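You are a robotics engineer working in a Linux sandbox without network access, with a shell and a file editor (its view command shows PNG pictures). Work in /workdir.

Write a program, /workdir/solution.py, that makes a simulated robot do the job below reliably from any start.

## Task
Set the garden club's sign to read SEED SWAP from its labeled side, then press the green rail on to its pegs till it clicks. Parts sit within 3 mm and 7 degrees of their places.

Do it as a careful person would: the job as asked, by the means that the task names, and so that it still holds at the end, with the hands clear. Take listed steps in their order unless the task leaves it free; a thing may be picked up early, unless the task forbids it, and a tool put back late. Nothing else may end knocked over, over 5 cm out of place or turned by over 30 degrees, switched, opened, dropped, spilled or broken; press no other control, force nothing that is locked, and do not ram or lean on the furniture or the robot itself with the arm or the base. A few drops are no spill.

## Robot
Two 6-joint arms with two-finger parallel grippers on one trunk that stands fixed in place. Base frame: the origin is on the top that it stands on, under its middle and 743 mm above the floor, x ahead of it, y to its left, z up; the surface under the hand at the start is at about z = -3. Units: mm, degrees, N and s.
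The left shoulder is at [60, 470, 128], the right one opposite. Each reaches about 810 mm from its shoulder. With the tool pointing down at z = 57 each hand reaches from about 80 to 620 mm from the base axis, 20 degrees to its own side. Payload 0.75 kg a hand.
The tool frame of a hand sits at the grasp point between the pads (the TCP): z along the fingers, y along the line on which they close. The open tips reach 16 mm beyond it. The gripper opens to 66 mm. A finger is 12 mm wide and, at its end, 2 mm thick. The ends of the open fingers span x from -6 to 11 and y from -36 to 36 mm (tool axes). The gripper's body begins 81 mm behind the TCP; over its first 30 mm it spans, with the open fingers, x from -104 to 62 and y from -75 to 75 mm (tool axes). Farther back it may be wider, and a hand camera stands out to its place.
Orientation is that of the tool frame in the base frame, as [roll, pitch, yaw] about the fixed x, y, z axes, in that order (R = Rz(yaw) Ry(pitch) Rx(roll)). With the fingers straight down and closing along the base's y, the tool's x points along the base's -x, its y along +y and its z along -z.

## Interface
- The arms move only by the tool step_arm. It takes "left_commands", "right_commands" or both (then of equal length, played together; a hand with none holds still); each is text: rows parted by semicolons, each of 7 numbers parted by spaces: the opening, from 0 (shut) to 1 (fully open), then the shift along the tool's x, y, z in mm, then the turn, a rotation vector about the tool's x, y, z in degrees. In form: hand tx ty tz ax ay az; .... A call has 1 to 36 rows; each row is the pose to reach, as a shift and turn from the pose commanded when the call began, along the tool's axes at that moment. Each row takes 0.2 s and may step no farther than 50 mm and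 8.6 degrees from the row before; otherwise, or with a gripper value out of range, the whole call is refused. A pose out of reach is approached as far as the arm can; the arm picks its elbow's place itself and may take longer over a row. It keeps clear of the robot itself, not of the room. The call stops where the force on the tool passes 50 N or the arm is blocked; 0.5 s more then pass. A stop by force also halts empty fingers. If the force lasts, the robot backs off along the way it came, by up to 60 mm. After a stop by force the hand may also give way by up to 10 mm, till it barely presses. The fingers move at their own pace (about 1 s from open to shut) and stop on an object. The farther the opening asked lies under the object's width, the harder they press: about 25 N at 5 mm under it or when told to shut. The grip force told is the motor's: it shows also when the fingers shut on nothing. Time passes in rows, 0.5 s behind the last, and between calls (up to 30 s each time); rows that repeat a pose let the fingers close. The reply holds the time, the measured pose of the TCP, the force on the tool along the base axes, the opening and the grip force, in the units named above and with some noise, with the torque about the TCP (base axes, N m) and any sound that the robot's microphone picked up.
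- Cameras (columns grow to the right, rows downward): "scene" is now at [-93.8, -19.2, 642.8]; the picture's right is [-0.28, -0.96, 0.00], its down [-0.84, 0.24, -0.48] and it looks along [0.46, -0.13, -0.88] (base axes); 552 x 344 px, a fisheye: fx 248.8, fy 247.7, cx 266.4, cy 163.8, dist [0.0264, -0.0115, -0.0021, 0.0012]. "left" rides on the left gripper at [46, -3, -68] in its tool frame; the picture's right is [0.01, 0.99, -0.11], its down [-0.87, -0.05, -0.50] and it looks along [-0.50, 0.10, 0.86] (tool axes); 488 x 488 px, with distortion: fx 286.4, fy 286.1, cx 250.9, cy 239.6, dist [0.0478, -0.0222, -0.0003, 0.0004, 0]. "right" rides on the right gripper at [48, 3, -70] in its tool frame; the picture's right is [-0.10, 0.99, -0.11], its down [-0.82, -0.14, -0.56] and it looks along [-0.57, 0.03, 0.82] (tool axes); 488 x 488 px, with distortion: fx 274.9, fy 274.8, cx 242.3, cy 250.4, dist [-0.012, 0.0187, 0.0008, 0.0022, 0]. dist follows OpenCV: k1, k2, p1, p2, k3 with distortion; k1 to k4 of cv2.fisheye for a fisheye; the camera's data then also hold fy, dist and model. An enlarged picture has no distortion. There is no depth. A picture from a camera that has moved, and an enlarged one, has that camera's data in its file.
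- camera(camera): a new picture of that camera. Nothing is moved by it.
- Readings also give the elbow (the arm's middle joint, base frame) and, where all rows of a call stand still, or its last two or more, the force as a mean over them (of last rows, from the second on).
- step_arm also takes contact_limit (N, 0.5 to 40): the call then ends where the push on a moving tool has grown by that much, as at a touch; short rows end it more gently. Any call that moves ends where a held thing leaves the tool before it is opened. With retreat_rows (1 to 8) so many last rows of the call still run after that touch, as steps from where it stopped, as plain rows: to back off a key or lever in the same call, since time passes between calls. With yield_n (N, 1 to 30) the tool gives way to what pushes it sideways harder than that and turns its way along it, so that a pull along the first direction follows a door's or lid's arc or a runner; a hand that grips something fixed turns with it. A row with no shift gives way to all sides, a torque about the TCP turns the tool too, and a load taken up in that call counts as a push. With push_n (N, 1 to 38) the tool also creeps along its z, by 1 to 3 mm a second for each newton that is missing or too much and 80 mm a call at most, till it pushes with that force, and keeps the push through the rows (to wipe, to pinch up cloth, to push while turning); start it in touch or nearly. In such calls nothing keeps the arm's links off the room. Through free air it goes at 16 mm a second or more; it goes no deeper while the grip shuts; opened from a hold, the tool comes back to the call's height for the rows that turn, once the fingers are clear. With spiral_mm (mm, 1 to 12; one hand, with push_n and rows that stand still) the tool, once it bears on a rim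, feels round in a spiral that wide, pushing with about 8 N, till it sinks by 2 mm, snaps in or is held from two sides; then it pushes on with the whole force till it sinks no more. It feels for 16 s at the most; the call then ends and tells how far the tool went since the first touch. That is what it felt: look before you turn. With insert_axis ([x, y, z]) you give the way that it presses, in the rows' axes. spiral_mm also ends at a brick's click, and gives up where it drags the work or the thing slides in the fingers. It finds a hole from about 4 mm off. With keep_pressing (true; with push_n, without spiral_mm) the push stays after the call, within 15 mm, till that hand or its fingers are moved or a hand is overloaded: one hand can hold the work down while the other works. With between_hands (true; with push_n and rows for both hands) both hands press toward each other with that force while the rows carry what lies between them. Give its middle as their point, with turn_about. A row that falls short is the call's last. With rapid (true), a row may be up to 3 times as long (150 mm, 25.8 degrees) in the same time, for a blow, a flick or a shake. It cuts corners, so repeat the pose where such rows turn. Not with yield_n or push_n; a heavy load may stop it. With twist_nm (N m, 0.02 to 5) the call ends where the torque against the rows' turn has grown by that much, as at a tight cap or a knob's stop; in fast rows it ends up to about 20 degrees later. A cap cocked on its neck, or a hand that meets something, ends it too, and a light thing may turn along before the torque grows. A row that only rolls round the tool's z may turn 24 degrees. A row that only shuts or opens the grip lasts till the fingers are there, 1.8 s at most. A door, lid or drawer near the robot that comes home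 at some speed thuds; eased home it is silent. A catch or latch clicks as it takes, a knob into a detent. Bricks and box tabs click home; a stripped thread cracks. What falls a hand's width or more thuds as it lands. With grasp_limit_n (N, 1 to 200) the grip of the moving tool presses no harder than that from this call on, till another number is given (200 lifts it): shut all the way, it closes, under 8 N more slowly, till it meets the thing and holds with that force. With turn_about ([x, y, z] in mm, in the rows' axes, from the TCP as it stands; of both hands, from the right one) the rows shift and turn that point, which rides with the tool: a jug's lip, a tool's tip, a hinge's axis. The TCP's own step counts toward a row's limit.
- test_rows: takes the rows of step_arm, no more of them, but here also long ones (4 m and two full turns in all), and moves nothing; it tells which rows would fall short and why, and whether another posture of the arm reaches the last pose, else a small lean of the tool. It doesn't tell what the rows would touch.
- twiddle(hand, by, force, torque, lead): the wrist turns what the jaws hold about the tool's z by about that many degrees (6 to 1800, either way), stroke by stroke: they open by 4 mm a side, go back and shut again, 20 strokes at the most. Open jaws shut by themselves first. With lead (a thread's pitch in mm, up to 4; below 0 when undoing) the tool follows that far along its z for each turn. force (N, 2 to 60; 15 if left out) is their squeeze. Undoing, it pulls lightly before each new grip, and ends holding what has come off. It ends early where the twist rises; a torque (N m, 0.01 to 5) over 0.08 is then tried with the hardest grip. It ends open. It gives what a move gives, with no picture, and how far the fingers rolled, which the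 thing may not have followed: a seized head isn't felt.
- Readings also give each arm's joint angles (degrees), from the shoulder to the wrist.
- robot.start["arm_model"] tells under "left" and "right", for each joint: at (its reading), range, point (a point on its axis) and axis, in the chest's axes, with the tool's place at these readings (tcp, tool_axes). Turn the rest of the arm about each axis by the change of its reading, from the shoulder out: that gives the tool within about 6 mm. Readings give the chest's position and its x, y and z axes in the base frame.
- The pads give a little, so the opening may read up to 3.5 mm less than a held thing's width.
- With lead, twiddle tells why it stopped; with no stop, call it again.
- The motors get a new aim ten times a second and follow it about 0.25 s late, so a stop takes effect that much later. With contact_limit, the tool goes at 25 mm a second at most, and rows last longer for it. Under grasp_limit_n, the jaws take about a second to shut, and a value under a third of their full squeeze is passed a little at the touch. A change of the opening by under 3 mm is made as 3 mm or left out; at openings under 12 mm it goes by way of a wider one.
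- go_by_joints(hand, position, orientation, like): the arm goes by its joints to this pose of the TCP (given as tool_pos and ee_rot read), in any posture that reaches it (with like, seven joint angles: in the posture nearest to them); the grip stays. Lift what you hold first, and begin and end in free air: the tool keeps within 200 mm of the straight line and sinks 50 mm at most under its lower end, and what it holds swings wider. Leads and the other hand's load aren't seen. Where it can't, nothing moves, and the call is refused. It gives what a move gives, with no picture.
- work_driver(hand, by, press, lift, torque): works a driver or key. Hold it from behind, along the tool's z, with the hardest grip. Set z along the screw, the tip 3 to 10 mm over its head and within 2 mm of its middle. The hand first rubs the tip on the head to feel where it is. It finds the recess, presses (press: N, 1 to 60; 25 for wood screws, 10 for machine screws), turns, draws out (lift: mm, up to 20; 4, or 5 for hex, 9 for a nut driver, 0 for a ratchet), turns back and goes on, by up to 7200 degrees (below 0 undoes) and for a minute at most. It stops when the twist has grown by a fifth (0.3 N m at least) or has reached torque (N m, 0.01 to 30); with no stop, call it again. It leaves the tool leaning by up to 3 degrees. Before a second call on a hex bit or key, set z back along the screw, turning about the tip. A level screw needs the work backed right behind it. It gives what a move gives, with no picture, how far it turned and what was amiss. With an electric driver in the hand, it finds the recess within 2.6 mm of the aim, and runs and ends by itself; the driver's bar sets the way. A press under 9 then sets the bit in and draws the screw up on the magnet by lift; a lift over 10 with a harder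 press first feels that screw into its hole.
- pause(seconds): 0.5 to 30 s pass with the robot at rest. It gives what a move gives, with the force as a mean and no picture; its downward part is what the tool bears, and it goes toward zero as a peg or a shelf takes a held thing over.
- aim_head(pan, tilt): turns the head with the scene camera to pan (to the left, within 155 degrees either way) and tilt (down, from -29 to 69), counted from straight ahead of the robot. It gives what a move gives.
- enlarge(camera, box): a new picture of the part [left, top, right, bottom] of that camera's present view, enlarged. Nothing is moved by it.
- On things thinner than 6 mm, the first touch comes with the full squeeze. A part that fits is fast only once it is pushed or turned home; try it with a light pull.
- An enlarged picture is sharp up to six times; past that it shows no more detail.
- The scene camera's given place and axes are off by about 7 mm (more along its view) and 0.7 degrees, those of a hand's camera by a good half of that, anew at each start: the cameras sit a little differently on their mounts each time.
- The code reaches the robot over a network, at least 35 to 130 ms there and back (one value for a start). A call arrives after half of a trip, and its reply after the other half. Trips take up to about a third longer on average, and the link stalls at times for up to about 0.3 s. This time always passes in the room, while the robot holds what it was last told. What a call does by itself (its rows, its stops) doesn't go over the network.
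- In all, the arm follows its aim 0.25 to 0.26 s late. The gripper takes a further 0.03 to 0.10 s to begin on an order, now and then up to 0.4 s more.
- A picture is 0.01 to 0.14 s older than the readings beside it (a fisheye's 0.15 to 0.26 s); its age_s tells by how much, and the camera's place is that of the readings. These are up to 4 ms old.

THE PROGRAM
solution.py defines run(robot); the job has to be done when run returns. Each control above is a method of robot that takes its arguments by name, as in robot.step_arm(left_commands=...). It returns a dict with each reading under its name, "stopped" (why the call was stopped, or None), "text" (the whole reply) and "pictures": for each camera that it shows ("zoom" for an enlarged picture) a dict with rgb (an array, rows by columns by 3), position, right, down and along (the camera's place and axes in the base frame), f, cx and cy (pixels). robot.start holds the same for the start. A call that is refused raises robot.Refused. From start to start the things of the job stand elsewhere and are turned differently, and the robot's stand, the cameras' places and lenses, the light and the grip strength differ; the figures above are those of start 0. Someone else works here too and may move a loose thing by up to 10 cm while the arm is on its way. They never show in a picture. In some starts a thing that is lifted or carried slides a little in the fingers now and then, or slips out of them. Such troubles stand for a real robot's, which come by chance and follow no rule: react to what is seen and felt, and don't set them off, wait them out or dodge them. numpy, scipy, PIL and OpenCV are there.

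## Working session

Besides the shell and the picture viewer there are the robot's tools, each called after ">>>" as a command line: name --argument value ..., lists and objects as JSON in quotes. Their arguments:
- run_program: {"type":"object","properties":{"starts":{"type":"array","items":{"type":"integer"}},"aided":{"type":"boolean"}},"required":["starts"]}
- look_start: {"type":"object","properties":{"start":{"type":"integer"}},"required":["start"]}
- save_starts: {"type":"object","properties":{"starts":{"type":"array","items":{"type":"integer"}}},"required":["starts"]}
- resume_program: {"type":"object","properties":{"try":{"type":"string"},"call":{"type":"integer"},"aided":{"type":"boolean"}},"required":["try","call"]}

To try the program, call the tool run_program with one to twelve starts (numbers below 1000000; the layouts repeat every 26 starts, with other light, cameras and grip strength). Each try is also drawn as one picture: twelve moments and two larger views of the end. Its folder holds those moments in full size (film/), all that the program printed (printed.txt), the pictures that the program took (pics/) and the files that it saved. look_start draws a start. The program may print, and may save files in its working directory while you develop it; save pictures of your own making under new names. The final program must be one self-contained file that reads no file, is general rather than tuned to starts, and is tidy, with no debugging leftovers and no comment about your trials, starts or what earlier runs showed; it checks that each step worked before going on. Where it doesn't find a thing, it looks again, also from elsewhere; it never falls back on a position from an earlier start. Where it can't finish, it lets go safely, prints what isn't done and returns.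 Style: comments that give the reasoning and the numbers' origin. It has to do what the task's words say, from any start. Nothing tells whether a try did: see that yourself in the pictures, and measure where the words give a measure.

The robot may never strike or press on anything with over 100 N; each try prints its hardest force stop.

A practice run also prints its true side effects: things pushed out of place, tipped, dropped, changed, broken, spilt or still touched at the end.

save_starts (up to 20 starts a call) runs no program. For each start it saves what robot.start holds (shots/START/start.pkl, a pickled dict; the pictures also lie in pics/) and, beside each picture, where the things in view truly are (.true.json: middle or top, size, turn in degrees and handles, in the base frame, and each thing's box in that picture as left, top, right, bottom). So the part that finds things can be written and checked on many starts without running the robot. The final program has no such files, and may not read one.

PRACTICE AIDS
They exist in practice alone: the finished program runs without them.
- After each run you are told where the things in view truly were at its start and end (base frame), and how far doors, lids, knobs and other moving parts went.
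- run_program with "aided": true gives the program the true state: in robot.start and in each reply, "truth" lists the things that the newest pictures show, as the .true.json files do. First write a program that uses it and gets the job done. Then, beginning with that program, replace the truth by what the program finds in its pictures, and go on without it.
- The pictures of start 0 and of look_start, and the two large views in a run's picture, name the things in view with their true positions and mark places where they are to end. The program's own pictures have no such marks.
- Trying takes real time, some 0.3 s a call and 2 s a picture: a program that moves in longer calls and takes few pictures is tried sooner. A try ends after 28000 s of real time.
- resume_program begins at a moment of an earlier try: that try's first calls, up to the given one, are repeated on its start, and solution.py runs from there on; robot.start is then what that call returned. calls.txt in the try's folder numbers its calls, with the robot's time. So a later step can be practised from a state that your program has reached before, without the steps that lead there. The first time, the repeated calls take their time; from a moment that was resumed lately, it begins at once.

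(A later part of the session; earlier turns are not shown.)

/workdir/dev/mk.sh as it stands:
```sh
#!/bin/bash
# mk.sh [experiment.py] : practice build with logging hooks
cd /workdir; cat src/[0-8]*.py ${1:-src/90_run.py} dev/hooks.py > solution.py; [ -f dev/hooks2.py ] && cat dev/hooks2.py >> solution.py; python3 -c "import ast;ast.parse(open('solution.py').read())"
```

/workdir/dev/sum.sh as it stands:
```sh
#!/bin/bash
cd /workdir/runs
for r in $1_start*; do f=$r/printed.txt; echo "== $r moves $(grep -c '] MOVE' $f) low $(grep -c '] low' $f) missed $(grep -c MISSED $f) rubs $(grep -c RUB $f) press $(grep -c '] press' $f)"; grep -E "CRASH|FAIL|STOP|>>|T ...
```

>>> run_program --starts '[58,57,84,60]' --aided true

```text
start 58: the program ran to its end; ended at 81 s after 80 calls; force stops 0; side effects: none; picture: runs/021_start58/film.png
truly, at the start (base frame, mm): sign stand middle [174.0, 27.0, 43.0], turned -84.0 degrees; letter p tile middle [343.0, -36.0, 36.0], turned -105.0 degrees; letter e tile middle [350.0, 290.0, 36.0], turned 76.0 degrees; letter s tile middle [283.0, -268.0, 36.0], turned -105.0 degrees; letter w tile middle [313.0, -152.0, 36.0], turned -105.0 degrees; letter d tile middle [298.0, -210.0, 36.0], turned 76.0 degrees; letter s tile middle [306.0, 115.0, 36.0], turned -104.0 degrees; letter a tile middle [321.0, 173.0, 36.0], turned 76.0 degrees; letter e tile middle [364.0, 348.0, 36.0], turned 76.0 degrees; top rail middle [495.0, 0.0, 3.0], turned -125.0 degrees; letter r tile middle [328.0, -94.0, 36.0], turned -104.0 degrees; letter holder middle [313.0, -152.0, 4.0], turned -104.0 degrees; letter b tile middle [335.0, 231.0, 36.0], turned -104.0 degrees; letter holder middle [335.0, 231.0, 4.0], turned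 -104.0 degrees
truly, at the end (base frame, mm): sign stand middle [175.0, 27.0, 43.0], turned -84.0 degrees; letter p tile middle [343.0, -36.0, 36.0], turned -105.0 degrees; letter e tile middle [350.0, 290.0, 36.0], turned 76.0 degrees; letter s tile middle [283.0, -268.0, 36.0], turned -105.0 degrees; letter w tile middle [313.0, -152.0, 36.0], turned -105.0 degrees; letter d tile middle [298.0, -210.0, 36.0], turned 76.0 degrees; letter s tile middle [306.0, 115.0, 36.0], turned -104.0 degrees; letter a tile middle [321.0, 173.0, 36.0], turned 76.0 degrees; letter e tile middle [364.0, 348.0, 36.0], turned 76.0 degrees; top rail middle [175.0, 27.0, 90.0], turned -85.0 degrees; letter b tile middle [335.0, 231.0, 36.0], turned -104.0 degrees; letter holder middle [335.0, 231.0, 4.0], turned -104.0 degrees; letter holder middle [313.0, -152.0, 4.0], turned -104.0 degrees
                                                                                                                                                                                                                                                                                                                                                                                                                                                                                                                                                                                                                                                                                                                                                                                                                                                                                                                                                                                                                                                                                                                                                                                                                                                                                                                                                                                                                                                                                                                                                                     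                                                                                                                                                                                                                                                                                                                                                                                                                                                                                                                                                                                                                                                                                                                                                                                                                                                                                                                                                                                                                             .

start 57: the program ran to its end; ended at 115 s after 103 calls; force stops 0; side effects: none; picture: runs/021_start57/film.png
truly, at the start (base frame, mm): sign stand middle [157.0, -11.0, 40.0], turned 91.0 degrees; letter p tile middle [257.0, 76.0, 33.0], turned -87.0 degrees; letter e tile middle [245.0, 316.0, 33.0], turned 93.0 degrees; letter s tile middle [329.0, -324.0, 33.0], turned -87.0 degrees; letter w tile middle [254.0, 136.0, 33.0], turned -85.0 degrees; letter d tile middle [323.0, -204.0, 33.0], turned 93.0 degrees; letter s tile middle [317.0, -84.0, 33.0], turned 93.0 degrees; letter a tile middle [248.0, 256.0, 33.0], turned -88.0 degrees; letter e tile middle [326.0, -264.0, 33.0], turned -87.0 degrees; top rail middle [409.0, 7.0, 0.0], turned 93.0 degrees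; letter r tile middle [320.0, -144.0, 33.0], turned -87.0 degrees; letter b tile middle [251.0, 196.0, 33.0], turned -87.0 degrees; letter holder middle [251.0, 196.0, 1.0], turned -87.0 degrees; letter holder middle [323.0, -204.0, 1.0], turned -87.0 degrees
truly, at the end (base frame, mm): sign stand middle [157.0, -11.0, 40.0], turned 91.0 degrees; letter p tile middle [257.0, 76.0, 33.0], turned -87.0 degrees; letter e tile middle [245.0, 316.0, 33.0], turned 93.0 degrees; letter s tile middle [329.0, -324.0, 33.0], turned -87.0 degrees; letter w tile middle [254.0, 136.0, 33.0], turned -85.0 degrees; letter d tile middle [323.0, -204.0, 33.0], turned 93.0 degrees; letter s tile middle [317.0, -84.0, 33.0], turned 93.0 degrees; letter a tile middle [248.0, 256.0, 33.0], turned -88.0 degrees; letter e tile middle [326.0, -264.0, 33.0], turned -87.0 degrees; top rail middle [157.0, -11.0, 87.0], turned 91.0 degrees; letter b tile middle [251.0, 196.0, 33.0], turned -87.0 degrees; letter holder middle [323.0, -204.0, 1.0], turned -87.0 degrees; letter holder middle [251.0, 196.0, 1.0], turned -87.0 degrees; letter r tile middle [320.0, -144.0, 33.0], turned -87.0 degrees
                                                                                                                                                                                                                                                                                                                                                                                                                                                                                                                                                                                                                                                                                                                                                                                                                                                                                                                                                                                                                                                                                                                                                                                                                                                     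                                                                                                                                                                                                                                                                                                                                                                                                                                                                                                                                                                                                                                                                                                                                                                                                                                                                                                                                                                                                                                                                                                                                                                                                                                                                                                                                             .

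start 84: the program ran to its end; ended at 84 s after 83 calls; force stops 0; side effects: none; picture: runs/021_start84/film.png
truly, at the start (base frame, mm): sign stand middle [174.0, 27.0, 43.0], turned -84.0 degrees; letter p tile middle [343.0, -36.0, 36.0], turned -105.0 degrees; letter e tile middle [350.0, 290.0, 36.0], turned 76.0 degrees; letter s tile middle [283.0, -268.0, 36.0], turned -105.0 degrees; letter w tile middle [313.0, -152.0, 36.0], turned -105.0 degrees; letter d tile middle [298.0, -210.0, 36.0], turned 76.0 degrees; letter s tile middle [306.0, 115.0, 36.0], turned -104.0 degrees; letter a tile middle [321.0, 173.0, 36.0], turned 76.0 degrees; letter e tile middle [364.0, 348.0, 36.0], turned 76.0 degrees; top rail middle [495.0, 0.0, 3.0], turned -125.0 degrees; letter r tile middle [328.0, -94.0, 36.0], turned -104.0 degrees; letter holder middle [313.0, -152.0, 4.0], turned -104.0 degrees; letter b tile middle [335.0, 231.0, 36.0], turned -104.0 degrees; letter holder middle [335.0, 231.0, 4.0], turned -104.0 degrees
truly, at the end (base frame, mm): sign stand middle [175.0, 27.0, 43.0], turned -84.0 degrees; letter p tile middle [343.0, -36.0, 36.0], turned -105.0 degrees; letter e tile middle [350.0, 290.0, 36.0], turned 76.0 degrees; letter s tile middle [283.0, -268.0, 36.0], turned -105.0 degrees; letter w tile middle [313.0, -152.0, 36.0], turned -105.0 degrees; letter d tile middle [298.0, -210.0, 36.0], turned 76.0 degrees; letter s tile middle [306.0, 115.0, 36.0], turned -104.0 degrees; letter a tile middle [321.0, 173.0, 36.0], turned 76.0 degrees; letter e tile middle [364.0, 348.0, 36.0], turned 76.0 degrees; top rail middle [175.0, 27.0, 90.0], turned -85.0 degrees; letter b tile middle [335.0, 231.0, 36.0],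 turned -104.0 degrees; letter holder middle [335.0, 231.0, 4.0], turned -104.0 degrees; letter holder middle [313.0, -152.0, 4.0], turned -104.0 degrees
                                                                                                                                                                                                                                                                                                                                                                                                                                                                                                                                                                                                                                                                                                                                                                                                                                                                                                                                                                                                                                                                                                                                                                                                                                                                                                                                                                                                                                                                                                                                                                                                                                                                                                                                                                                                                                                                                                                                                                                                                                                                                                                                                                                                                                                                                                                                      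                                                                                                                                                                                                                                                            .

start 60: the program ran to its end; ended at 85 s after 83 calls; force stops 0; side effects: none; picture: runs/021_start60/film.png
truly, at the start (base frame, mm): sign stand middle [148.0, -49.0, 40.0], turned 91.0 degrees; letter p tile middle [295.0, 249.0, 34.0], turned 92.0 degrees; letter e tile middle [297.0, 194.0, 34.0], turned 92.0 degrees; letter s tile middle [302.0, 83.0, 34.0], turned 92.0 degrees; letter w tile middle [315.0, -172.0, 34.0], turned 86.0 degrees; letter d tile middle [312.0, -282.0, 34.0], turned -92.0 degrees; letter s tile middle [310.0, -337.0, 34.0], turned -92.0 degrees; letter a tile middle [304.0, 28.0, 34.0], turned 95.0 degrees; letter e tile middle [309.0, -392.0, 34.0], turned 88.0 degrees; top rail middle [394.0, -55.0, 3.0], turned 89.0 degrees; letter holder middle [312.0, -282.0, 4.0], turned -92.0 degrees; letter r tile middle [313.0, -227.0, 34.0], turned -92.0 degrees; letter b tile middle [300.0, 139.0, 34.0], turned -88.0 degrees; letter holder middle [300.0, 139.0, 4.0], turned -88.0 degrees
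truly, at the end (base frame, mm): sign stand middle [148.0, -50.0, 40.0], turned 91.0 degrees; letter p tile middle [295.0, 249.0, 34.0], turned 92.0 degrees; letter e tile middle [297.0, 194.0, 34.0], turned 92.0 degrees; letter s tile middle [302.0, 83.0, 34.0], turned 92.0 degrees; letter w tile middle [315.0, -172.0, 34.0], turned 86.0 degrees; letter d tile middle [312.0, -282.0, 34.0], turned -92.0 degrees; letter s tile middle [310.0, -337.0, 34.0], turned -92.0 degrees; letter a tile middle [304.0, 28.0, 34.0], turned 95.0 degrees; letter e tile middle [309.0, -392.0, 34.0], turned 88.0 degrees; top rail middle [148.0, -50.0, 83.0], turned 91.0 degrees; letter holder middle [312.0, -282.0, 4.0], turned -92.0 degrees; letter r tile middle [313.0, -227.0, 34.0], turned -92.0 degrees; letter b tile middle [300.0, 139.0, 34.0], turned -88.0 degrees; letter holder middle [300.0, 139.0, 4.0], turned -88.0 degrees
                                                                                                                                                                                                                                                                                                                                                                                                                                                                                                                                                                                                                                                                                                                                                                                                                                                                                                                                                                                                                                                                                                                                                                                                                                                                                                                                                                                                                                                                                                                             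                                                                                                                                                                                                                                                                                                                                                                                                                                                                                                                                                                                                                                                                                                                                                                                                                                                                                                                                                                                                                                                                     .
```

```bash
cd /workdir && for r in runs/021_start{58,84,60}; do echo == $r; grep -v warmth $r/printed.txt | sed -n '1,/jump/p' | cut -c1-130; done; dev/sum.sh 021 | grep -v -E "stops so far|The sign|snap|SLID"; grep -v -E "warmth|press " runs/021_start57/printed.txt | cut -c1-130
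```

```text
== runs/021_start58
[11] rail grip right 0 1 24
[13] look r [-16.7 10.1 11.6 0.7 -0.4 0.8] 0.99 23 x2
[15] look r [-6.3 1.7 -6.4 0.2 -0.6 1] 0.83 14 x2
[15] pick off [-0 6.56 -27.17] [-0.35 -0.35 -0.96]
[17] look r [-0.7 0.8 0.6 0.2 -0.1 0] 1.00 18 x1
[17] pick off [-0 2.01 -0.3] [0.08 -0.14 -0.33]
[19] look r [-0.4 0.2 -0.9 -0.1 0 0] 0.98 17 x1
[19] pick off [-0 -1.41 -0.92] [-0.31 -0.1 0.11]
[27] rail [[-11.8, 3.5, 39.0], [-11.8, 2.5, 41.7]] z 40.4 0.95 95 0.95 111 [-0.1 1.4 -4.6]
[27] jump [3.6 11.2 -1.2 -0.2 -1.5 -0.2]
== runs/021_start84
[11] rail grip right 0 1 24
[13] look r [4 12 10.7 0.2 -1.4 0.4] 1.00 17 x1
[15] look r [-8.8 -2.3 -1 -0 -0.3 0.7] 0.89 16 x3
[15] pick off [-0 5.56 -33.57] [-0.24 -0.26 -0.62]
[17] look r [-0.5 0.4 -1.1 0.2 -0.2 0.1] 1.00 15 x1
[17] pick off [-0 1.35 -3.24] [-0.01 -0.48 -0.32]
[19] look r [-0 -0.4 -0.7 -0.1 0.1 0] 0.99 16 x1
[19] pick off [-0 0.58 -2.36] [0.06 -0.12 0.01]
[21] look r [0 0.1 0.6 0.1 -0.1 -0.1] 1.00 15 x1
[21] pick off [-0 0.13 -2.39] [-0 -0.56 0.25]
[23] look r [0.7 -0.2 0.5 0 -0 -0] 0.99 16 x1
[31] rail [[-6.1, -6.2, 43.8], [-6.1, -4.7, 43.7]] z 43.8 0.96 95 0.93 115 [2.2 6.2 -2.2]
[31] jump [-7.3 6.7 0.9 -0.3 -0.2 0.1]
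== runs/021_start60
[11] rail grip right 0 1 0
[13] look r [-11.2 18.9 -1.8 -0.2 -1.2 4.6] 1.00 26 x1
[15] look r [-1.7 -1.9 4.1 -0.2 0.2 0.2] 1.00 22 x1
[15] pick off [0 0.35 -38.26] [-0.02 0.06 -0.26]
[17] look r [-0.1 0.2 0.8 0.4 -0.2 0.2] 1.00 9 x1
[17] pick off [0 0.24 -1.19] [-0.01 -0.36 -0.04]
[25] rail [[-7.7, 7.9, 41.2], [-7.7, 7.0, 40.5]] z 40.9 0.99 89 0.99 157 [2.7 11.9 1.6]
[25] jump [8.1 4.2 -3.3 0.4 -0.2 -0.2]
== 021_start57 moves 0 low 0 missed 0 rubs 1 press 12
  [23] STOPPED stopped in row 8 (right hand): the held thing left the tool; the commanded pose is now the measured one
  [23] >> stopped in row 8 (right hand): the held thing left the tool; the commanded pose is now the measured one
Trying to put the rail on: the right arm was stopped: stopped in row 8 (right hand): the held thing left the tool; the commanded pose is now the measured one
== 021_start58 moves 0 low 0 missed 0 rubs 1 press 6
== 021_start60 moves 0 low 0 missed 0 rubs 2 press 11
== 021_start84 moves 0 low 0 missed 0 rubs 2 press 5
[11] rail grip right 0 1 12
[13] look r [-10.5 7.4 5.7 3.7 -0.6 1.4] 0.91 18 x2
[15] look r [5.6 -7.4 8.6 -0.5 1.6 -0.7] 0.97 19 x1
[15] pick off [-0 -3.4 -44.65] [1.59 0.38 0.62]
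[17] look r [0.4 -1.2 -1.4 0.4 0.4 -0] 0.85 15 x3
[17] pick off [-1.73 -1.41 2.07] [0.46 -0.12 0.16]
[19] look r [-0.1 -0.8 0 -0 0 0.1] 0.81 15 x3
[19] pick off [-2.01 -1.62 1.7] [-0.08 0.06 0.15]
[21] look r [0.5 -0.4 0.7 0.1 -0 -0.1] 0.85 16 x1
[21] pick off [-0.79 -1.69 -1.65] [-0.05 -0.1 0.06]
  [23] STOPPED stopped in row 8 (right hand): the held thing left the tool; the commanded pose is now the measured one
  [23] >> stopped in row 8 (right hand): the held thing left the tool; the commanded pose is now the measured one
Trying to put the rail on: the right arm was stopped: stopped in row 8 (right hand): the held thing left the tool; the commanded p
[34] rail grip right 0 1 12
[36] look r [-8.4 5.9 6.8 3.7 0.1 1.3] 0.89 20 x2
[38] look r [3.7 -5.7 7.7 -0.5 1.1 -0.5] 0.97 19 x1
[38] pick off [-0 -3.9 -41.43] [1.33 0.79 0.42]
[40] look r [0.1 -1.2 -0.7 0.5 0.1 0.1] 0.85 16 x1
[40] pick off [-0.5 -0.39 2.23] [0.34 -0.22 0.28]
[42] look r [0.3 -1.4 -0.4 0 0 -0] 0.86 16 x1
[42] pick off [-1.6 -0.7 2.32] [-0.14 0.07 0.08]
[44] look r [-0.3 -0.9 -0.2 0 -0.1 0] 0.87 16 x1
[44] pick off [-0.98 0.99 1.34] [0.01 -0.15 0.01]
[52] rail [[-2.6, 4.4, 43.6], [-2.6, 4.8, 48.6]] z 46.1 0.98 98 0.95 125 [3.5 13.7 0.3]
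[52] jump [5 4.5 2.6 -0.5 0.5 0]
[52]  true x 2.9 y -4.1 -4.1 z 46.3 slope 2.9 stand [157.0, -11.0, 91.0]
[56] rail [[-0.8, 2.0, 32.6], [-0.8, 0.1, 34.9]] z 33.8 0.97 96 0.99 110 [3.2 11.4 0.5]
[56]  true x 1.0 y -1.0 -1.0 z 34.3 slope 1.4 stand [157.0, -11.0, 91.0]
[60] rail [[-0.5, -0.1, 25.5], [-0.5, 0.1, 23.8]] z 24.7 0.97 95 1.00 111 [0.7 3.2 -1.6]
[60]  true x 0.0 y -0.0 0.0 z 25.3 slope 0.9 stand [157.0, -11.0, 91.0]
[64] rail [[0.9, 0.0, 3.7], [0.8, -0.6, 12.6]] z 8.1 0.98 97 0.99 111 [-0.3 2 -1]
[64]  true x -1.0 y 1.0 1.0 z 8.3 slope 5.4 stand [157.0, -11.0, 91.0]
[68] rail [[0.2, -0.1, -0.1], [0.1, -0.3, 9.6]] z 4.7 0.98 97 1.00 111 [-1 -2.3 -3]
[68]  true x 0.0 y 1.0 1.0 z 4.3 slope 5.9 stand [157.0, -11.0, 91.0]
[72] rail [[-0.2, -0.7, 0.2], [-0.2, 0.8, 6.6]] z 3.4 0.99 97 0.99 108 [1.8 6.5 1.6]
[72]  true x 0.0 y -0.0 0.0 z 3.3 slope 4.4 stand [157.0, -11.0, 91.0]
[72] RUB
[76] rail [[0.6, 0.2, 2.7], [0.6, -0.0, -0.2]] z 1.3 0.98 97 1.00 108 [0.3 0 -1.9]
[76]  true x 0.0 y -0.0 0.0 z 1.3 slope 1.4 stand [157.0, -11.0, 91.0]
[79] rail grip right 0 1 0
[82] look r [-1.8 1.6 -1.7 -0 -0.3 0.2] 1.00 19 x1
[84] look r [0.6 -0.1 0.3 0.1 -0 -0] 0.99 19 x1
[84] tip [-0.22 -0.67 28.22]
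  [96] >> heard: snap
[103] final rail [[0.05 0.45 -0.48] [0.05 -0.49 -0.48]] (np.float64(1.0), np.float64(79.99999999999947)) (np.float64(1.0), np.floa
The sign reads SEED SWAP and the rail has clicked home.
cpu 8 s                                                                                                                           
```

```bash
cd /workdir && dev/mk.sh
```

```text
(no output)
```

>>> run_program --starts '[61,62,63,64,65,66,67,78,79,80,83,110]' --aided true

```text
start 61: the program ran to its end; ended at 645 s after 499 calls; force stops 0; side effects: none; picture: runs/022_start61/film.png
truly, at the start (base frame, mm): sign stand middle [120.0, -22.0, 41.0], turned -82.0 degrees; letter p tile middle [242.0, 172.0, 35.0], turned -92.0 degrees; letter e tile middle [247.0, 344.0, 35.0], turned -92.0 degrees; letter s tile middle [282.0, -252.0, 35.0], turned -82.0 degrees; letter w tile middle [240.0, 115.0, 35.0], turned 88.0 degrees; letter d tile middle [268.0, -138.0, 35.0], turned -83.0 degrees; letter s tile middle [275.0, -195.0, 35.0], turned -83.0 degrees; letter a tile middle [245.0, 286.0, 35.0], turned -92.0 degrees; letter e tile middle [253.0, -25.0, 35.0], turned 97.0 degrees; top rail middle [323.0, 182.0, 3.0], turned -89.0 degrees; letter r tile middle [261.0, -81.0, 35.0], turned -83.0 degrees; letter holder middle [268.0, -138.0, 4.0], turned -83.0 degrees; letter b tile middle [244.0, 229.0, 35.0], turned -92.0 degrees; letter holder middle [244.0, 229.0, 4.0], turned -92.0 degrees
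truly, at the end (base frame, mm): sign stand middle [121.0, -22.0, 41.0], turned -82.0 degrees; letter p tile middle [144.0, -183.0, 43.0], turned -82.0 degrees; letter e tile middle [104.0, 97.0, 43.0], turned -82.0 degrees; letter s tile middle [98.0, 140.0, 43.0], turned -82.0 degrees; letter w tile middle [131.0, -98.0, 43.0], turned -82.0 degrees; letter d tile middle [116.0, 12.0, 43.0], turned -82.0 degrees; letter s tile middle [126.0, -56.0, 43.0], turned -82.0 degrees; letter a tile middle [137.0, -141.0, 43.0], turned -82.0 degrees; letter e tile middle [110.0, 55.0, 43.0], turned -83.0 degrees; top rail middle [121.0, -22.0, 86.0], turned -82.0 degrees; letter b tile middle [243.0, 230.0, 35.0], turned -91.0 degrees; letter holder middle [243.0, 230.0, 4.0], turned -91.0 degrees; letter holder middle [267.0, -139.0, 4.0], turned -83.0 degrees
                                                                                                                                                                                                                                                                                                                                                                                                                                                                                                                                                                                                                                                                                                                                                                                                                                                                                                                                                                                                                                                                                                                                                                                                                                                                                                                                                                                                                                                                                                                                                                                           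                                                                                                                                                                                                                                                                                                                                                                                                                                                                                                                                                                                                                                                                                                                                                                                                                                                                                                                                                                                                       .

start 62: the program ran to its end; ended at 527 s after 410 calls; force stops 0; side effects: none; picture: runs/022_start62/film.png
truly, at the start (base frame, mm): sign stand middle [146.0, 65.0, 40.0], turned -98.0 degrees; letter p tile middle [256.0, -174.0, 34.0], turned 90.0 degrees; letter e tile middle [252.0, -60.0, 34.0], turned -89.0 degrees; letter s tile middle [261.0, -288.0, 34.0], turned 95.0 degrees; letter w tile middle [321.0, 278.0, 34.0], turned 77.0 degrees; letter d tile middle [284.0, 111.0, 34.0], turned 78.0 degrees; letter s tile middle [258.0, -231.0, 34.0], turned -88.0 degrees; letter a tile middle [309.0, 222.0, 34.0], turned 78.0 degrees; letter e tile middle [271.0, 55.0, 34.0], turned 79.0 degrees; top rail middle [423.0, 142.0, 2.0], turned -107.0 degrees; letter b tile middle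 [296.0, 166.0, 34.0], turned -103.0 degrees; letter holder middle [296.0, 166.0, 3.0], turned -103.0 degrees; letter r tile middle [254.0, -117.0, 34.0], turned -88.0 degrees; letter holder middle [256.0, -174.0, 3.0], turned -88.0 degrees
truly, at the end (base frame, mm): sign stand middle [146.0, 64.0, 40.0], turned -98.0 degrees; letter p tile middle [125.0, -97.0, 42.0], turned -98.0 degrees; letter e tile middle [157.0, 140.0, 42.0], turned -98.0 degrees; letter s tile middle [168.0, 225.0, 42.0], turned -98.0 degrees; letter w tile middle [136.0, -11.0, 42.0], turned -98.0 degrees; letter d tile middle [151.0, 98.0, 42.0], turned -98.0 degrees; letter s tile middle [142.0, 31.0, 42.0], turned -98.0 degrees; letter a tile middle [130.0, -54.0, 42.0], turned -98.0 degrees; letter e tile middle [162.0, 182.0, 42.0], turned -98.0 degrees; top rail middle [146.0, 64.0, 85.0], turned -98.0 degrees; letter b tile middle [296.0, 167.0, 34.0], turned -102.0 degrees; letter holder middle [257.0, -173.0, 3.0], turned -88.0 degrees; letter holder middle [296.0, 167.0, 3.0], turned -102.0 degrees; letter r tile middle [254.0, -116.0, 34.0], turned -88.0 degrees
                                                                                                                                                                                                                                                                                                                                                                                                                                                                                                                                                                                                                                                                                                                                                                                                                                                                                                                                                                                                                                                                                                                                                                                                                                                                        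                                                                                                                                                                                                                                                                                                                                                                                                                                                                                                                                                                                                                                                                                                                                                                                                                                                                                                                                                                                                                                                                                                                                                                                                                                                                                                                          .

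start 63: the program ran to its end; ended at 527 s after 393 calls; force stops 0; side effects: none; picture: runs/022_start63/film.png
truly, at the start (base frame, mm): sign stand middle [162.0, -11.0, 38.0], turned 101.0 degrees; letter p tile middle [386.0, 362.0, 31.0], turned 70.0 degrees; letter e tile middle [339.0, -169.0, 31.0], turned 78.0 degrees; letter s tile middle [318.0, -275.0, 31.0], turned -102.0 degrees; letter w tile middle [368.0, 311.0, 31.0], turned -112.0 degrees; letter d tile middle [313.0, 157.0, 31.0], turned 71.0 degrees; letter s tile middle [359.0, -62.0, 31.0], turned -101.0 degrees; letter a tile middle [329.0, -222.0, 31.0], turned 79.0 degrees; letter e tile middle [331.0, 209.0, 31.0], turned -112.0 degrees; top rail middle [458.0, -93.0, 1.0], turned 86.0 degrees; letter r tile middle [349.0, -115.0, 31.0], turned -101.0 degrees; letter holder middle [339.0, -169.0, 2.0], turned -101.0 degrees; letter b tile middle [349.0, 260.0, 31.0], turned -110.0 degrees; letter holder middle [349.0, 260.0, 2.0], turned -110.0 degrees
truly, at the end (base frame, mm): sign stand middle [162.0, -11.0, 38.0], turned 101.0 degrees; letter p tile middle [132.0, 140.0, 39.0], turned 102.0 degrees; letter e tile middle [184.0, -122.0, 39.0], turned 101.0 degrees; letter s tile middle [156.0, 21.0, 39.0], turned 101.0 degrees; letter w tile middle [148.0, 60.0, 39.0], turned 101.0 degrees; letter d tile middle [169.0, -42.0, 39.0], turned 101.0 degrees; letter s tile middle [192.0, -162.0, 39.0], turned 101.0 degrees; letter a tile middle [140.0, 100.0, 39.0], turned 101.0 degrees; letter e tile middle [176.0, -82.0, 39.0], turned 102.0 degrees; top rail middle [162.0, -11.0, 80.0], turned 101.0 degrees; letter b tile middle [349.0, 260.0, 31.0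], turned -110.0 degrees; letter holder middle [349.0, 260.0, 2.0], turned -110.0 degrees; letter holder middle [338.0, -170.0, 2.0], turned -101.0 degrees
                                                                                                                                                                                                                                                                                                                                                                                                                                                                                                                                                                                                                                                                                                                                                                                                                                                                                                                                                                                                                                                                                                                                                                                                                                                                                                                                                                                                                                                                                                                                                                                                                                                                                                                                                                                                                                                                                                                                                                                                                                                                                                                                                                                                                                                                                                                                    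                                                                                                                                                                                                                                                              .

start 64: the program ran to its end; ended at 520 s after 414 calls; force stops 0; side effects: none; picture: runs/022_start64/film.png
truly, at the start (base frame, mm): sign stand middle [126.0, 105.0, 42.0], turned 91.0 degrees; letter p tile middle [265.0, 130.0, 35.0], turned -88.0 degrees; letter e tile middle [292.0, -72.0, 35.0], turned 89.0 degrees; letter s tile middle [260.0, 246.0, 35.0], turned 92.0 degrees; letter w tile middle [258.0, 304.0, 35.0], turned 92.0 degrees; letter d tile middle [267.0, 73.0, 35.0], turned -87.0 degrees; letter s tile middle [289.0, -246.0, 35.0], turned -91.0 degrees; letter a tile middle [290.0, -188.0, 35.0], turned -91.0 degrees; letter e tile middle [289.0, -304.0, 35.0], turned 87.0 degrees; top rail middle [406.0, 0.0, 3.0], turned -86.0 degrees; letter b tile middle [263.0, 188.0, 35.0], turned -88.0 degrees; letter r tile middle [291.0, -130.0, 35.0], turned -91.0 degrees; letter holder middle [263.0, 188.0, 4.0], turned -88.0 degrees; letter holder middle [290.0, -188.0, 4.0], turned -91.0 degrees
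truly, at the end (base frame, mm): sign stand middle [126.0, 106.0, 42.0], turned 91.0 degrees; letter p tile middle [123.0, 271.0, 43.0], turned 91.0 degrees; letter e tile middle [129.0, -16.0, 43.0], turned 91.0 degrees; letter s tile middle [126.0, 140.0, 43.0], turned 91.0 degrees; letter w tile middle [125.0, 184.0, 43.0], turned 91.0 degrees; letter d tile middle [127.0, 72.0, 43.0], turned 91.0 degrees; letter s tile middle [129.0, -59.0, 43.0], turned 91.0 degrees; letter a tile middle [124.0, 227.0, 43.0], turned 91.0 degrees; letter e tile middle [128.0, 28.0, 43.0], turned 91.0 degrees; top rail middle [126.0, 106.0, 87.0], turned -89.0 degrees; letter b tile middle [263.0, 188.0, 35.0], turned -88.0 degrees; letter holder middle [263.0, 188.0, 4.0], turned -88.0 degrees; letter holder middle [290.0, -188.0, 4.0], turned -91.0 degrees; letter r tile middle [291.0, -130.0, 35.0], turned -91.0 degrees
                                                                                                                                                                                                                                                                                                                                                                                                                                                                                                                                                                                                                                                                                                                                                                                                                                                                                                                                                                                                                                                                                                                                                                                                                                                                                                                                                                                                                                                                                                                                  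                                                                                                                                                                                                                                                                                                                                                                                                                                                                                                                                                                                                                                                                                                                                                                                                                                                                                                                                                                                                                                                                .

start 65: the program ran to its end; ended at 490 s after 402 calls; force stops 0; side effects: none; picture: runs/022_start65/film.png
truly, at the start (base frame, mm): sign stand middle [119.0, 33.0, 43.0], turned -84.0 degrees; letter p tile middle [257.0, -322.0, 36.0], turned 94.0 degrees; letter e tile middle [252.0, -263.0, 36.0], turned -86.0 degrees; letter s tile middle [240.0, 253.0, 36.0], turned -78.0 degrees; letter w tile middle [246.0, -204.0, 36.0], turned 94.0 degrees; letter d tile middle [279.0, 80.0, 36.0], turned -76.0 degrees; letter s tile middle [235.0, -87.0, 36.0], turned -85.0 degrees; letter a tile middle [227.0, 310.0, 36.0], turned -76.0 degrees; letter e tile middle [266.0, 137.0, 36.0], turned -76.0 degrees; top rail middle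 [446.0, -9.0, 3.0], turned -72.0 degrees; letter b tile middle [253.0, 195.0, 36.0], turned -78.0 degrees; letter holder middle [253.0, 195.0, 4.0], turned -78.0 degrees; letter r tile middle [241.0, -145.0, 36.0], turned -85.0 degrees; letter holder middle [246.0, -204.0, 4.0], turned -85.0 degrees
truly, at the end (base frame, mm): sign stand middle [119.0, 34.0, 43.0], turned -84.0 degrees; letter p tile middle [136.0, -133.0, 45.0], turned -84.0 degrees; letter e tile middle [107.0, 157.0, 45.0], turned -84.0 degrees; letter s tile middle [102.0, 201.0, 45.0], turned -84.0 degrees; letter w tile middle [126.0, -45.0, 45.0], turned -84.0 degrees; letter d tile middle [115.0, 69.0, 45.0], turned -84.0 degrees; letter s tile middle [122.0, -1.0, 45.0], turned -84.0 degrees; letter a tile middle [131.0, -89.0, 45.0], turned -84.0 degrees; letter e tile middle [111.0, 112.0, 45.0], turned -84.0 degrees; top rail middle [119.0, 34.0, 89.0], turned -84.0 degrees; letter b tile middle [253.0, 196.0, 36.0], turned -78.0 degrees; letter holder middle [246.0, -205.0, 4.0], turned -85.0 degrees; letter holder middle [253.0, 196.0, 4.0], turned -78.0 degrees; letter r tile middle [240.0, -146.0, 36.0], turned -85.0 degrees
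                                                                                                                                                                                                                                                                                                                                                                                                                                                                                                                                                                                                                                                                                                                                                                                                                                                                                                                                                                                                                                                                                                                                                                                                                                                                                                                                                                                                                                                                                                                                                                                                                                                                                                                                                                                                                                                                                                                                                                                                                                                                                                                                                                                                                                                                                                                                                                                                                                                                                                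                                                                                                  .

start 66: the program ran to its end; ended at 527 s after 405 calls; force stops 0; side effects: none; picture: runs/022_start66/film.png
truly, at the start (base frame, mm): sign stand middle [117.0, 37.0, 41.0], turned -90.0 degrees; letter p tile middle [262.0, 73.0, 35.0], turned -89.0 degrees; letter e tile middle [259.0, 230.0, 35.0], turned 91.0 degrees; letter s tile middle [280.0, -294.0, 35.0], turned -94.0 degrees; letter w tile middle [286.0, -190.0, 35.0], turned -94.0 degrees; letter d tile middle [261.0, 125.0, 35.0], turned 92.0 degrees; letter s tile middle [258.0, 282.0, 35.0], turned 92.0 degrees; letter a tile middle [283.0, -242.0, 35.0], turned 86.0 degrees; letter e tile middle [293.0, -85.0, 35.0], turned -94.0 degrees; top rail middle [381.0, -8.0, 6.0], turned 108.0 degrees; letter r tile middle [290.0, -138.0, 35.0], turned -94.0 degrees; letter b tile middle [260.0, 178.0, 35.0], turned -89.0 degrees; letter holder middle [286.0, -190.0, 7.0], turned -94.0 degrees; letter holder middle [260.0, 178.0, 7.0], turned -89.0 degrees
truly, at the end (base frame, mm): sign stand middle [117.0, 38.0, 41.0], turned -90.0 degrees; letter p tile middle [118.0, -110.0, 43.0], turned -90.0 degrees; letter e tile middle [116.0, 148.0, 43.0], turned -89.0 degrees; letter s tile middle [117.0, 8.0, 43.0], turned -90.0 degrees; letter w tile middle [118.0, -32.0, 43.0], turned -90.0 degrees; letter d tile middle [117.0, 69.0, 43.0], turned -90.0 degrees; letter s tile middle [116.0, 187.0, 43.0], turned -90.0 degrees; letter a tile middle [117.0, -71.0, 43.0], turned -90.0 degrees; letter e tile middle [116.0, 109.0, 43.0], turned -89.0 degrees; top rail middle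 [117.0, 38.0, 82.0], turned 90.0 degrees; letter b tile middle [260.0, 179.0, 35.0], turned -89.0 degrees; letter holder middle [287.0, -191.0, 7.0], turned -93.0 degrees; letter holder middle [260.0, 179.0, 7.0], turned -89.0 degrees; letter r tile middle [290.0, -138.0, 35.0], turned -93.0 degrees
                                                                                                                                                                                                                                                                                                                                                                                                                                                                                                                                                                                                                                                                                                                                                                                                                                                                                                                                                                                                                                                                                                                                                                                                                                                                                                                                                                                                                                                                                                                                                                                                                                                                                                                                                                                                                                                                                                                                                                                                                                                                                                                                                                                  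                                                                                                                                                                                                                                                                                                                                                                                                                .

start 67: the program ran to its end; ended at 510 s after 407 calls; force stops 0; side effects: none; picture: runs/022_start67/film.png
truly, at the start (base frame, mm): sign stand middle [190.0, -36.0, 45.0], turned -93.0 degrees; letter p tile middle [302.0, 85.0, 38.0], turned -91.0 degrees; letter e tile middle [324.0, -273.0, 38.0], turned -94.0 degrees; letter s tile middle [305.0, 144.0, 38.0], turned 87.0 degrees; letter w tile middle [331.0, -33.0, 38.0], turned 86.0 degrees; letter d tile middle [326.0, -213.0, 38.0], turned 88.0 degrees; letter s tile middle [312.0, 264.0, 38.0], turned -91.0 degrees; letter a tile middle [328.0, -153.0, 38.0], turned 88.0 degrees; letter e tile middle [315.0, 324.0, 38.0], turned -91.0 degrees; top rail middle [446.0, 26.0, 5.0], turned -75.0 degrees; letter r tile middle [329.0, -93.0, 38.0], turned -92.0 degrees; letter b tile middle [308.0, 204.0, 38.0], turned -93.0 degrees; letter holder middle [308.0, 204.0, 6.0], turned -93.0 degrees; letter holder middle [328.0, -153.0, 6.0], turned -92.0 degrees
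truly, at the end (base frame, mm): sign stand middle [190.0, -36.0, 45.0], turned -93.0 degrees; letter p tile middle [181.0, -207.0, 46.0], turned -93.0 degrees; letter e tile middle [195.0, 44.0, 46.0], turned -93.0 degrees; letter s tile middle [189.0, -72.0, 46.0], turned -93.0 degrees; letter w tile middle [186.0, -116.0, 46.0], turned -93.0 degrees; letter d tile middle [192.0, -1.0, 46.0], turned -93.0 degrees; letter s tile middle [200.0, 133.0, 46.0], turned -93.0 degrees; letter a tile middle [184.0, -161.0, 46.0], turned -93.0 degrees; letter e tile middle [197.0, 88.0, 46.0], turned -93.0 degrees; top rail middle [190.0, -36.0, 92.0], turned -93.0 degrees; letter b tile middle [308.0, 204.0, 38.0], turned -93.0 degrees; letter holder middle [307.0, 204.0, 6.0], turned -93.0 degrees; letter holder middle [327.0, -154.0, 6.0], turned -92.0 degrees
                                                                                                                                                                                                                                                                                                                                                                                                                                                                                                                                                                                                                                                                                                                                                                                                                                                                                                                                                                                                                                                                                                                                                                                                                                                                                                                                                                                                                                                                                                                                                                                         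                                                                                                                                                                                                                                                                                                                                                                                                                                                                                                                                                                                                                                                                                                                                                                                                                                                                                                                                                                                                         .

start 78: the program ran to its end; ended at 612 s after 476 calls; force stops 0; side effects: none; picture: runs/022_start78/film.png
truly, at the start (base frame, mm): sign stand middle [150.0, 81.0, 46.0], turned -96.0 degrees; letter p tile middle [261.0, 293.0, 40.0], turned 93.0 degrees; letter e tile middle [264.0, 234.0, 40.0], turned 93.0 degrees; letter s tile middle [245.0, -260.0, 40.0], turned 98.0 degrees; letter w tile middle [225.0, -84.0, 40.0], turned -82.0 degrees; letter d tile middle [251.0, -319.0, 40.0], turned 96.0 degrees; letter s tile middle [238.0, -201.0, 40.0], turned 96.0 degrees; letter a tile middle [274.0, 57.0, 40.0], turned -88.0 degrees; letter e tile middle [271.0, 116.0, 40.0], turned 92.0 degrees; top rail middle [397.0, -52.0, 7.0], turned -90.0 degrees; letter r tile middle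 [232.0, -143.0, 40.0], turned -84.0 degrees; letter b tile middle [267.0, 175.0, 40.0], turned -87.0 degrees; letter holder middle [267.0, 175.0, 8.0], turned -87.0 degrees; letter holder middle [238.0, -201.0, 8.0], turned -84.0 degrees
truly, at the end (base frame, mm): sign stand middle [150.0, 81.0, 46.0], turned -96.0 degrees; letter p tile middle [134.0, -86.0, 48.0], turned -96.0 degrees; letter e tile middle [158.0, 160.0, 48.0], turned -95.0 degrees; letter s tile middle [147.0, 47.0, 48.0], turned -95.0 degrees; letter w tile middle [143.0, 3.0, 48.0], turned -95.0 degrees; letter d tile middle [153.0, 116.0, 48.0], turned -96.0 degrees; letter s tile middle [166.0, 248.0, 48.0], turned -96.0 degrees; letter a tile middle [138.0, -41.0, 48.0], turned -95.0 degrees; letter e tile middle [162.0, 204.0, 48.0], turned -95.0 degrees; top rail middle [150.0, 81.0, 93.0], turned -95.0 degrees; letter holder middle [238.0, -201.0, 8.0], turned -84.0 degrees; letter b tile middle [267.0, 176.0, 40.0], turned -87.0 degrees; letter holder middle [267.0, 176.0, 8.0], turned -87.0 degrees; letter r tile middle [231.0, -143.0, 40.0], turned -84.0 degrees
                                                                                                                                                                                                                                                                                                                                                                                                                                                                                                                                                                                                                                                                                                                                                                                                                                                                                                                                                                                                                                                                                                                                                                                                                                                                             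                                                                                                                                                                                                                                                                                                                                                                                                                                                                                                                                                                                                                                                                                                                                                                                                                                                                                                                                                                                                                                                                                                                                                                                                                                                                                                                     .

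start 79: the program ran to its end; ended at 659 s after 508 calls; force stops 0; side effects: none; picture: runs/022_start79/film.png
truly, at the start (base frame, mm): sign stand middle [239.0, -270.0, 41.0], turned -86.0 degrees; letter p tile middle [348.0, -260.0, 35.0], turned 93.0 degrees; letter e tile middle [257.0, 109.0, 35.0], turned 95.0 degrees; letter s tile middle [356.0, -366.0, 35.0], turned 93.0 degrees; letter w tile middle [242.0, 267.0, 35.0], turned -85.0 degrees; letter d tile middle [262.0, 57.0, 35.0], turned -84.0 degrees; letter s tile middle [341.0, -155.0, 35.0], turned 94.0 degrees; letter a tile middle [352.0, -313.0, 35.0], turned 94.0 degrees; letter e tile middle [247.0, 215.0, 35.0], turned 96.0 degrees; top rail middle [478.0, -162.0, 6.0], turned 101.0 degrees; letter r tile middle [344.0, -208.0, 35.0], turned -86.0 degrees; letter b tile middle [252.0, 162.0, 35.0], turned -85.0 degrees; letter holder middle [252.0, 162.0, 7.0], turned -85.0 degrees; letter holder middle [348.0, -260.0, 7.0], turned -86.0 degrees
truly, at the end (base frame, mm): sign stand middle [239.0, -266.0, 41.0], turned -86.0 degrees; letter p tile middle [249.0, -415.0, 43.0], turned -86.0 degrees; letter e tile middle [235.0, -195.0, 43.0], turned -86.0 degrees; letter s tile middle [241.0, -297.0, 43.0], turned -86.0 degrees; letter w tile middle [244.0, -336.0, 43.0], turned -87.0 degrees; letter d tile middle [238.0, -234.0, 43.0], turned -86.0 degrees; letter s tile middle [230.0, -116.0, 43.0], turned -86.0 degrees; letter a tile middle [247.0, -376.0, 43.0], turned -86.0 degrees; letter e tile middle [232.0, -156.0, 43.0], turned -87.0 degrees; top rail middle [239.0, -266.0, 82.0], turned 94.0 degrees; letter holder middle [347.0, -261.0,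 7.0], turned -86.0 degrees; letter r tile middle [343.0, -208.0, 35.0], turned -86.0 degrees; letter b tile middle [254.0, 157.0, 35.0], turned -85.0 degrees; letter holder middle [254.0, 157.0, 7.0], turned -85.0 degrees
                                                                                                                                                                                                                                                                                                                                                                                                                                                                                                                                                                                                                                                                                                                                                                                                                                                                                                                                                                                                                                                                                                                                                                                                                                                                                                                                                                                                                                                                                                                                                                                                                                                                                                                                                                                                                                                                                                                                                                                                                                                                                                                                                                                                                                                                 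                                                                                                                                                                                                                                                                                                                                 .

start 80: the program ran to its end; ended at 587 s after 448 calls; force stops 0; side effects: none; picture: runs/022_start80/film.png
truly, at the start (base frame, mm): sign stand middle [147.0, -14.0, 37.0], turned -87.0 degrees; letter p tile middle [295.0, 168.0, 30.0], turned -87.0 degrees; letter e tile middle [300.0, -111.0, 30.0], turned 104.0 degrees; letter s tile middle [299.0, 113.0, 30.0], turned -86.0 degrees; letter w tile middle [282.0, 331.0, 30.0], turned 92.0 degrees; letter d tile middle [340.0, -269.0, 30.0], turned -76.0 degrees; letter s tile middle [353.0, -322.0, 30.0], turned 103.0 degrees; letter a tile middle [287.0, 276.0, 30.0], turned -86.0 degrees; letter e tile middle [327.0, -217.0, 30.0], turned -76.0 degrees; top rail middle [402.0, -80.0, 0.0], turned 99.0 degrees; letter r tile middle [313.0, -164.0, 30.0], turned -76.0 degrees; letter holder middle [327.0, -217.0, 1.0], turned -76.0 degrees; letter b tile middle [291.0, 222.0, 30.0], turned -86.0 degrees; letter holder middle [291.0, 222.0, 1.0], turned -86.0 degrees
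truly, at the end (base frame, mm): sign stand middle [147.0, -14.0, 37.0], turned -87.0 degrees; letter p tile middle [156.0, -168.0, 38.0], turned -87.0 degrees; letter e tile middle [141.0, 99.0, 38.0], turned -87.0 degrees; letter s tile middle [138.0, 140.0, 38.0], turned -87.0 degrees; letter w tile middle [151.0, -87.0, 38.0], turned -87.0 degrees; letter d tile middle [145.0, 18.0, 38.0], turned -87.0 degrees; letter s tile middle [148.0, -46.0, 38.0], turned -87.0 degrees; letter a tile middle [153.0, -127.0, 38.0], turned -87.0 degrees; letter e tile middle [143.0, 59.0, 38.0], turned -87.0 degrees; top rail middle [147.0, -14.0, 79.0], turned 93.0 degrees; letter b tile middle [289.0, 225.0, 30.0], turned -85.0 degrees; letter holder middle [289.0, 225.0, 1.0], turned -85.0 degrees; letter holder middle [325.0, -217.0, 1.0], turned -75.0 degrees; letter r tile middle [312.0, -165.0, 30.0], turned -76.0 degrees
                                                                                                                                                                                                                                                                                                                                                                                                                                                                                                                                                                                                                                                                                                                                                                                                                                                                                                                                                                                                                                                                                                                                                                                                                                                                                                                                                                                                                                                                                                                         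                                                                                                                                                                                                                                                                                                                                                                                                                                                                                                                                                                                                                                                                                                                                                                                                                                                                                                                                                                                                                                                                         .

start 83: the program ran to its end; ended at 456 s after 333 calls; force stops 0; side effects: sign rail is still touched; picture: runs/022_start83/film.png
truly, at the start (base frame, mm): sign stand middle [157.0, -11.0, 40.0], turned 91.0 degrees; letter p tile middle [257.0, 76.0, 33.0], turned -87.0 degrees; letter e tile middle [245.0, 316.0, 33.0], turned 93.0 degrees; letter s tile middle [329.0, -324.0, 33.0], turned -87.0 degrees; letter w tile middle [254.0, 136.0, 33.0], turned -85.0 degrees; letter d tile middle [323.0, -204.0, 33.0], turned 93.0 degrees; letter s tile middle [317.0, -84.0, 33.0], turned 93.0 degrees; letter a tile middle [248.0, 256.0, 33.0], turned -88.0 degrees; letter e tile middle [326.0, -264.0, 33.0], turned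 -87.0 degrees; top rail middle [409.0, 7.0, 0.0], turned 93.0 degrees; letter r tile middle [320.0, -144.0, 33.0], turned -87.0 degrees; letter b tile middle [251.0, 196.0, 33.0], turned -87.0 degrees; letter holder middle [323.0, -204.0, 1.0], turned -87.0 degrees; letter holder middle [251.0, 196.0, 1.0], turned -87.0 degrees
truly, at the end (base frame, mm): sign stand middle [157.0, -11.0, 40.0], turned 91.0 degrees; letter p tile middle [154.0, 159.0, 42.0], turned 91.0 degrees; letter e tile middle [158.0, -92.0, 42.0], turned 91.0 degrees; letter s tile middle [159.0, -182.0, 42.0], turned 91.0 degrees; letter w tile middle [156.0, 69.0, 42.0], turned 91.0 degrees; letter d tile middle [158.0, -46.0, 42.0], turned 91.0 degrees; letter s tile middle [157.0, 24.0, 42.0], turned 91.0 degrees; letter a tile middle [155.0, 114.0, 42.0], turned 91.0 degrees; letter e tile middle [159.0, -137.0, 42.0], turned 91.0 degrees; top rail middle [411.0, 7.0, 0.0], turned 93.0 degrees; letter r tile middle [319.0, -145.0, 33.0], turned -87.0 degrees; letter holder middle [323.0, -204.0, 1.0], turned -87.0 degrees; letter holder middle [251.0, 196.0, 1.0], turned -87.0 degrees; letter b tile middle [251.0, 196.0, 33.0], turned -87.0 degrees
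                                                                                                                                                                                                                                                                                                                                                                                                                                                                                                                                                                                                                                                                                                                                                                                                                                                                                                                                                                                                                                                                                                                                                                                                                                                                                                                                                                                                                                                                                                                                                                                                                                                                                                                                                                                                                                                                                                                                                                                                                                                                                                                                                                                                                                                                                                                                                                                                                                                                                                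                                                                                                  .

start 110: the program ran to its end; ended at 489 s after 418 calls; force stops 0; side effects: none; picture: runs/022_start110/film.png
truly, at the start (base frame, mm): sign stand middle [174.0, 27.0, 43.0], turned -84.0 degrees; letter p tile middle [343.0, -36.0, 36.0], turned -105.0 degrees; letter e tile middle [350.0, 290.0, 36.0], turned 76.0 degrees; letter s tile middle [283.0, -268.0, 36.0], turned -105.0 degrees; letter w tile middle [313.0, -152.0, 36.0], turned -105.0 degrees; letter d tile middle [298.0, -210.0, 36.0], turned 76.0 degrees; letter s tile middle [306.0, 115.0, 36.0], turned -104.0 degrees; letter a tile middle [321.0, 173.0, 36.0], turned 76.0 degrees; letter e tile middle [364.0, 348.0, 36.0], turned 76.0 degrees; top rail middle [495.0, 0.0, 3.0], turned -125.0 degrees; letter r tile middle [328.0, -94.0, 36.0], turned -104.0 degrees; letter holder middle [313.0, -152.0, 4.0], turned -104.0 degrees; letter b tile middle [335.0, 231.0, 36.0], turned -104.0 degrees; letter holder middle [335.0, 231.0, 4.0], turned -104.0 degrees
truly, at the end (base frame, mm): sign stand middle [174.0, 26.0, 43.0], turned -84.0 degrees; letter p tile middle [191.0, -143.0, 45.0], turned -84.0 degrees; letter e tile middle [166.0, 106.0, 45.0], turned -85.0 degrees; letter s tile middle [178.0, -9.0, 45.0], turned -85.0 degrees; letter w tile middle [182.0, -53.0, 45.0], turned -84.0 degrees; letter d tile middle [171.0, 62.0, 45.0], turned -84.0 degrees; letter s tile middle [158.0, 195.0, 45.0], turned -85.0 degrees; letter a tile middle [187.0, -98.0, 45.0], turned -84.0 degrees; letter e tile middle [163.0, 151.0, 45.0], turned -84.0 degrees;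 top rail middle [174.0, 26.0, 90.0], turned -84.0 degrees; letter b tile middle [335.0, 232.0, 36.0], turned -104.0 degrees; letter holder middle [335.0, 232.0, 4.0], turned -104.0 degrees; letter holder middle [312.0, -153.0, 4.0], turned -105.0 degrees
                                                                                                                                                                                                                                                                                                                                                                                                                                                                                                                                                                                                                                                                                                                                                                                                                                                                                                                                                                                                                                                                                                                                                                                                                                                                                                                                                                                                                                                                                                                                                                                                                                                                                                                                                                                                                                                                                                                                                                                                                                                                                                                                                                                                                                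                                                                                                                                                                                                                                                                                                                                                                  .
```

```bash
cd /workdir && dev/sum.sh 022 | grep -v -E "stops so far|The sign|snap|SLID"; grep -v warmth runs/022_start83/printed.txt | tail -24 | cut -c1-200
```

```text
== 022_start110 moves 8 low 28 missed 0 rubs 2 press 12
== 022_start61 moves 11 low 27 missed 0 rubs 2 press 7
== 022_start62 moves 9 low 17 missed 0 rubs 2 press 10
== 022_start63 moves 8 low 16 missed 0 rubs 2 press 14
== 022_start64 moves 9 low 20 missed 0 rubs 3 press 6
== 022_start65 moves 9 low 17 missed 0 rubs 1 press 6
== 022_start66 moves 9 low 18 missed 0 rubs 1 press 12
== 022_start67 moves 8 low 17 missed 0 rubs 4 press 16
== 022_start78 moves 10 low 32 missed 0 rubs 2 press 5
[418] TRUTH MOVED top rail [397 -52 7 -90.] [402 -52 7 -90.]
== 022_start79 moves 11 low 30 missed 0 rubs 5 press 8
[290] TRUTH MOVED letter holderTrue [252 162 7 -85.] [255 157 7 -85.]
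== 022_start80 moves 10 low 17 missed 0 rubs 2 press 16
== 022_start83 moves 8 low 17 missed 0 rubs 1 press 0
Trying to put the rail on: a place is out of the left arm's reach
Trying to put the rail on: a place is out of the left arm's reach
Trying to put the rail on: a place is out of the left arm's reach
Trying to put the rail on: a place is out of the left arm's reach
Trying to put the rail on: a place is out of the left arm's reach
Trying to put the rail on: a place is out of the left arm's reach
Trying to let go: a place is out of the left arm's reach
Not done: put the rail on, press the rail home
[304] look r [0.3 -0.2 -0.1 0 0.1 0.2] 0.94 192 x1
[304] seated [0.37 -0.42 0.36 0.19 -0.29 0.09] 1.00
[315] look r [-1.8 -1.5 -2.2 0 -0.1 0.1] 0.77 317 x22
[320] look l [-2.3 5.3 -4.3 0.2 0.4 0.2] 0.82 248 x22
[320] rail grip left 0 -1 0
[322] look l [-2.6 1 -1.3 -0.3 -0.1 -0.1] 0.87 19 x1
[324] look l [-1.7 3.9 2.8 0.4 -0.1 -0] 1.00 21 x1
[324] pick off [-0 1.76 -42.3] [-0.56 0 -0.21]
[326] look l [-0.5 0 1.2 -0.4 -0.3 -0] 0.96 9 x1
[326] pick off [-0 1.78 -5.09] [-0.26 0.48 -0.22]
[328] look l [0.7 0.1 -1.2 -0 -0.3 -0] 0.97 9 x1
[328] pick off [-0 -0.02 2.55] [-0.33 0.07 0.1]
[330] look l [0.1 0 0.4 -0.1 -0.2 -0.1] 0.99 9 x1
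[330] pick off [-0 -0.65 -2.12] [-0.27 0.28 0.22]
[332] look l [0.3 0 -0.8 0.2 -0.2 -0.1] 0.98 9 x1
Trying to put the rail on: a place is out of the left arm's reach
Trying to put the rail on: a place is out of the left arm's reach
Trying to put the rail on: a place is out of the left arm's reach
Trying to put the rail on: a place is out of the left arm's reach
Trying to put the rail on: a place is out of the left arm's reach
Trying to put the rail on: a place is out of the left arm's reach
Trying to let go: a place is out of the left arm's reach
Not done: put the rail on, press the rail home
cpu 44 s                                                                                                                                                                                                
```

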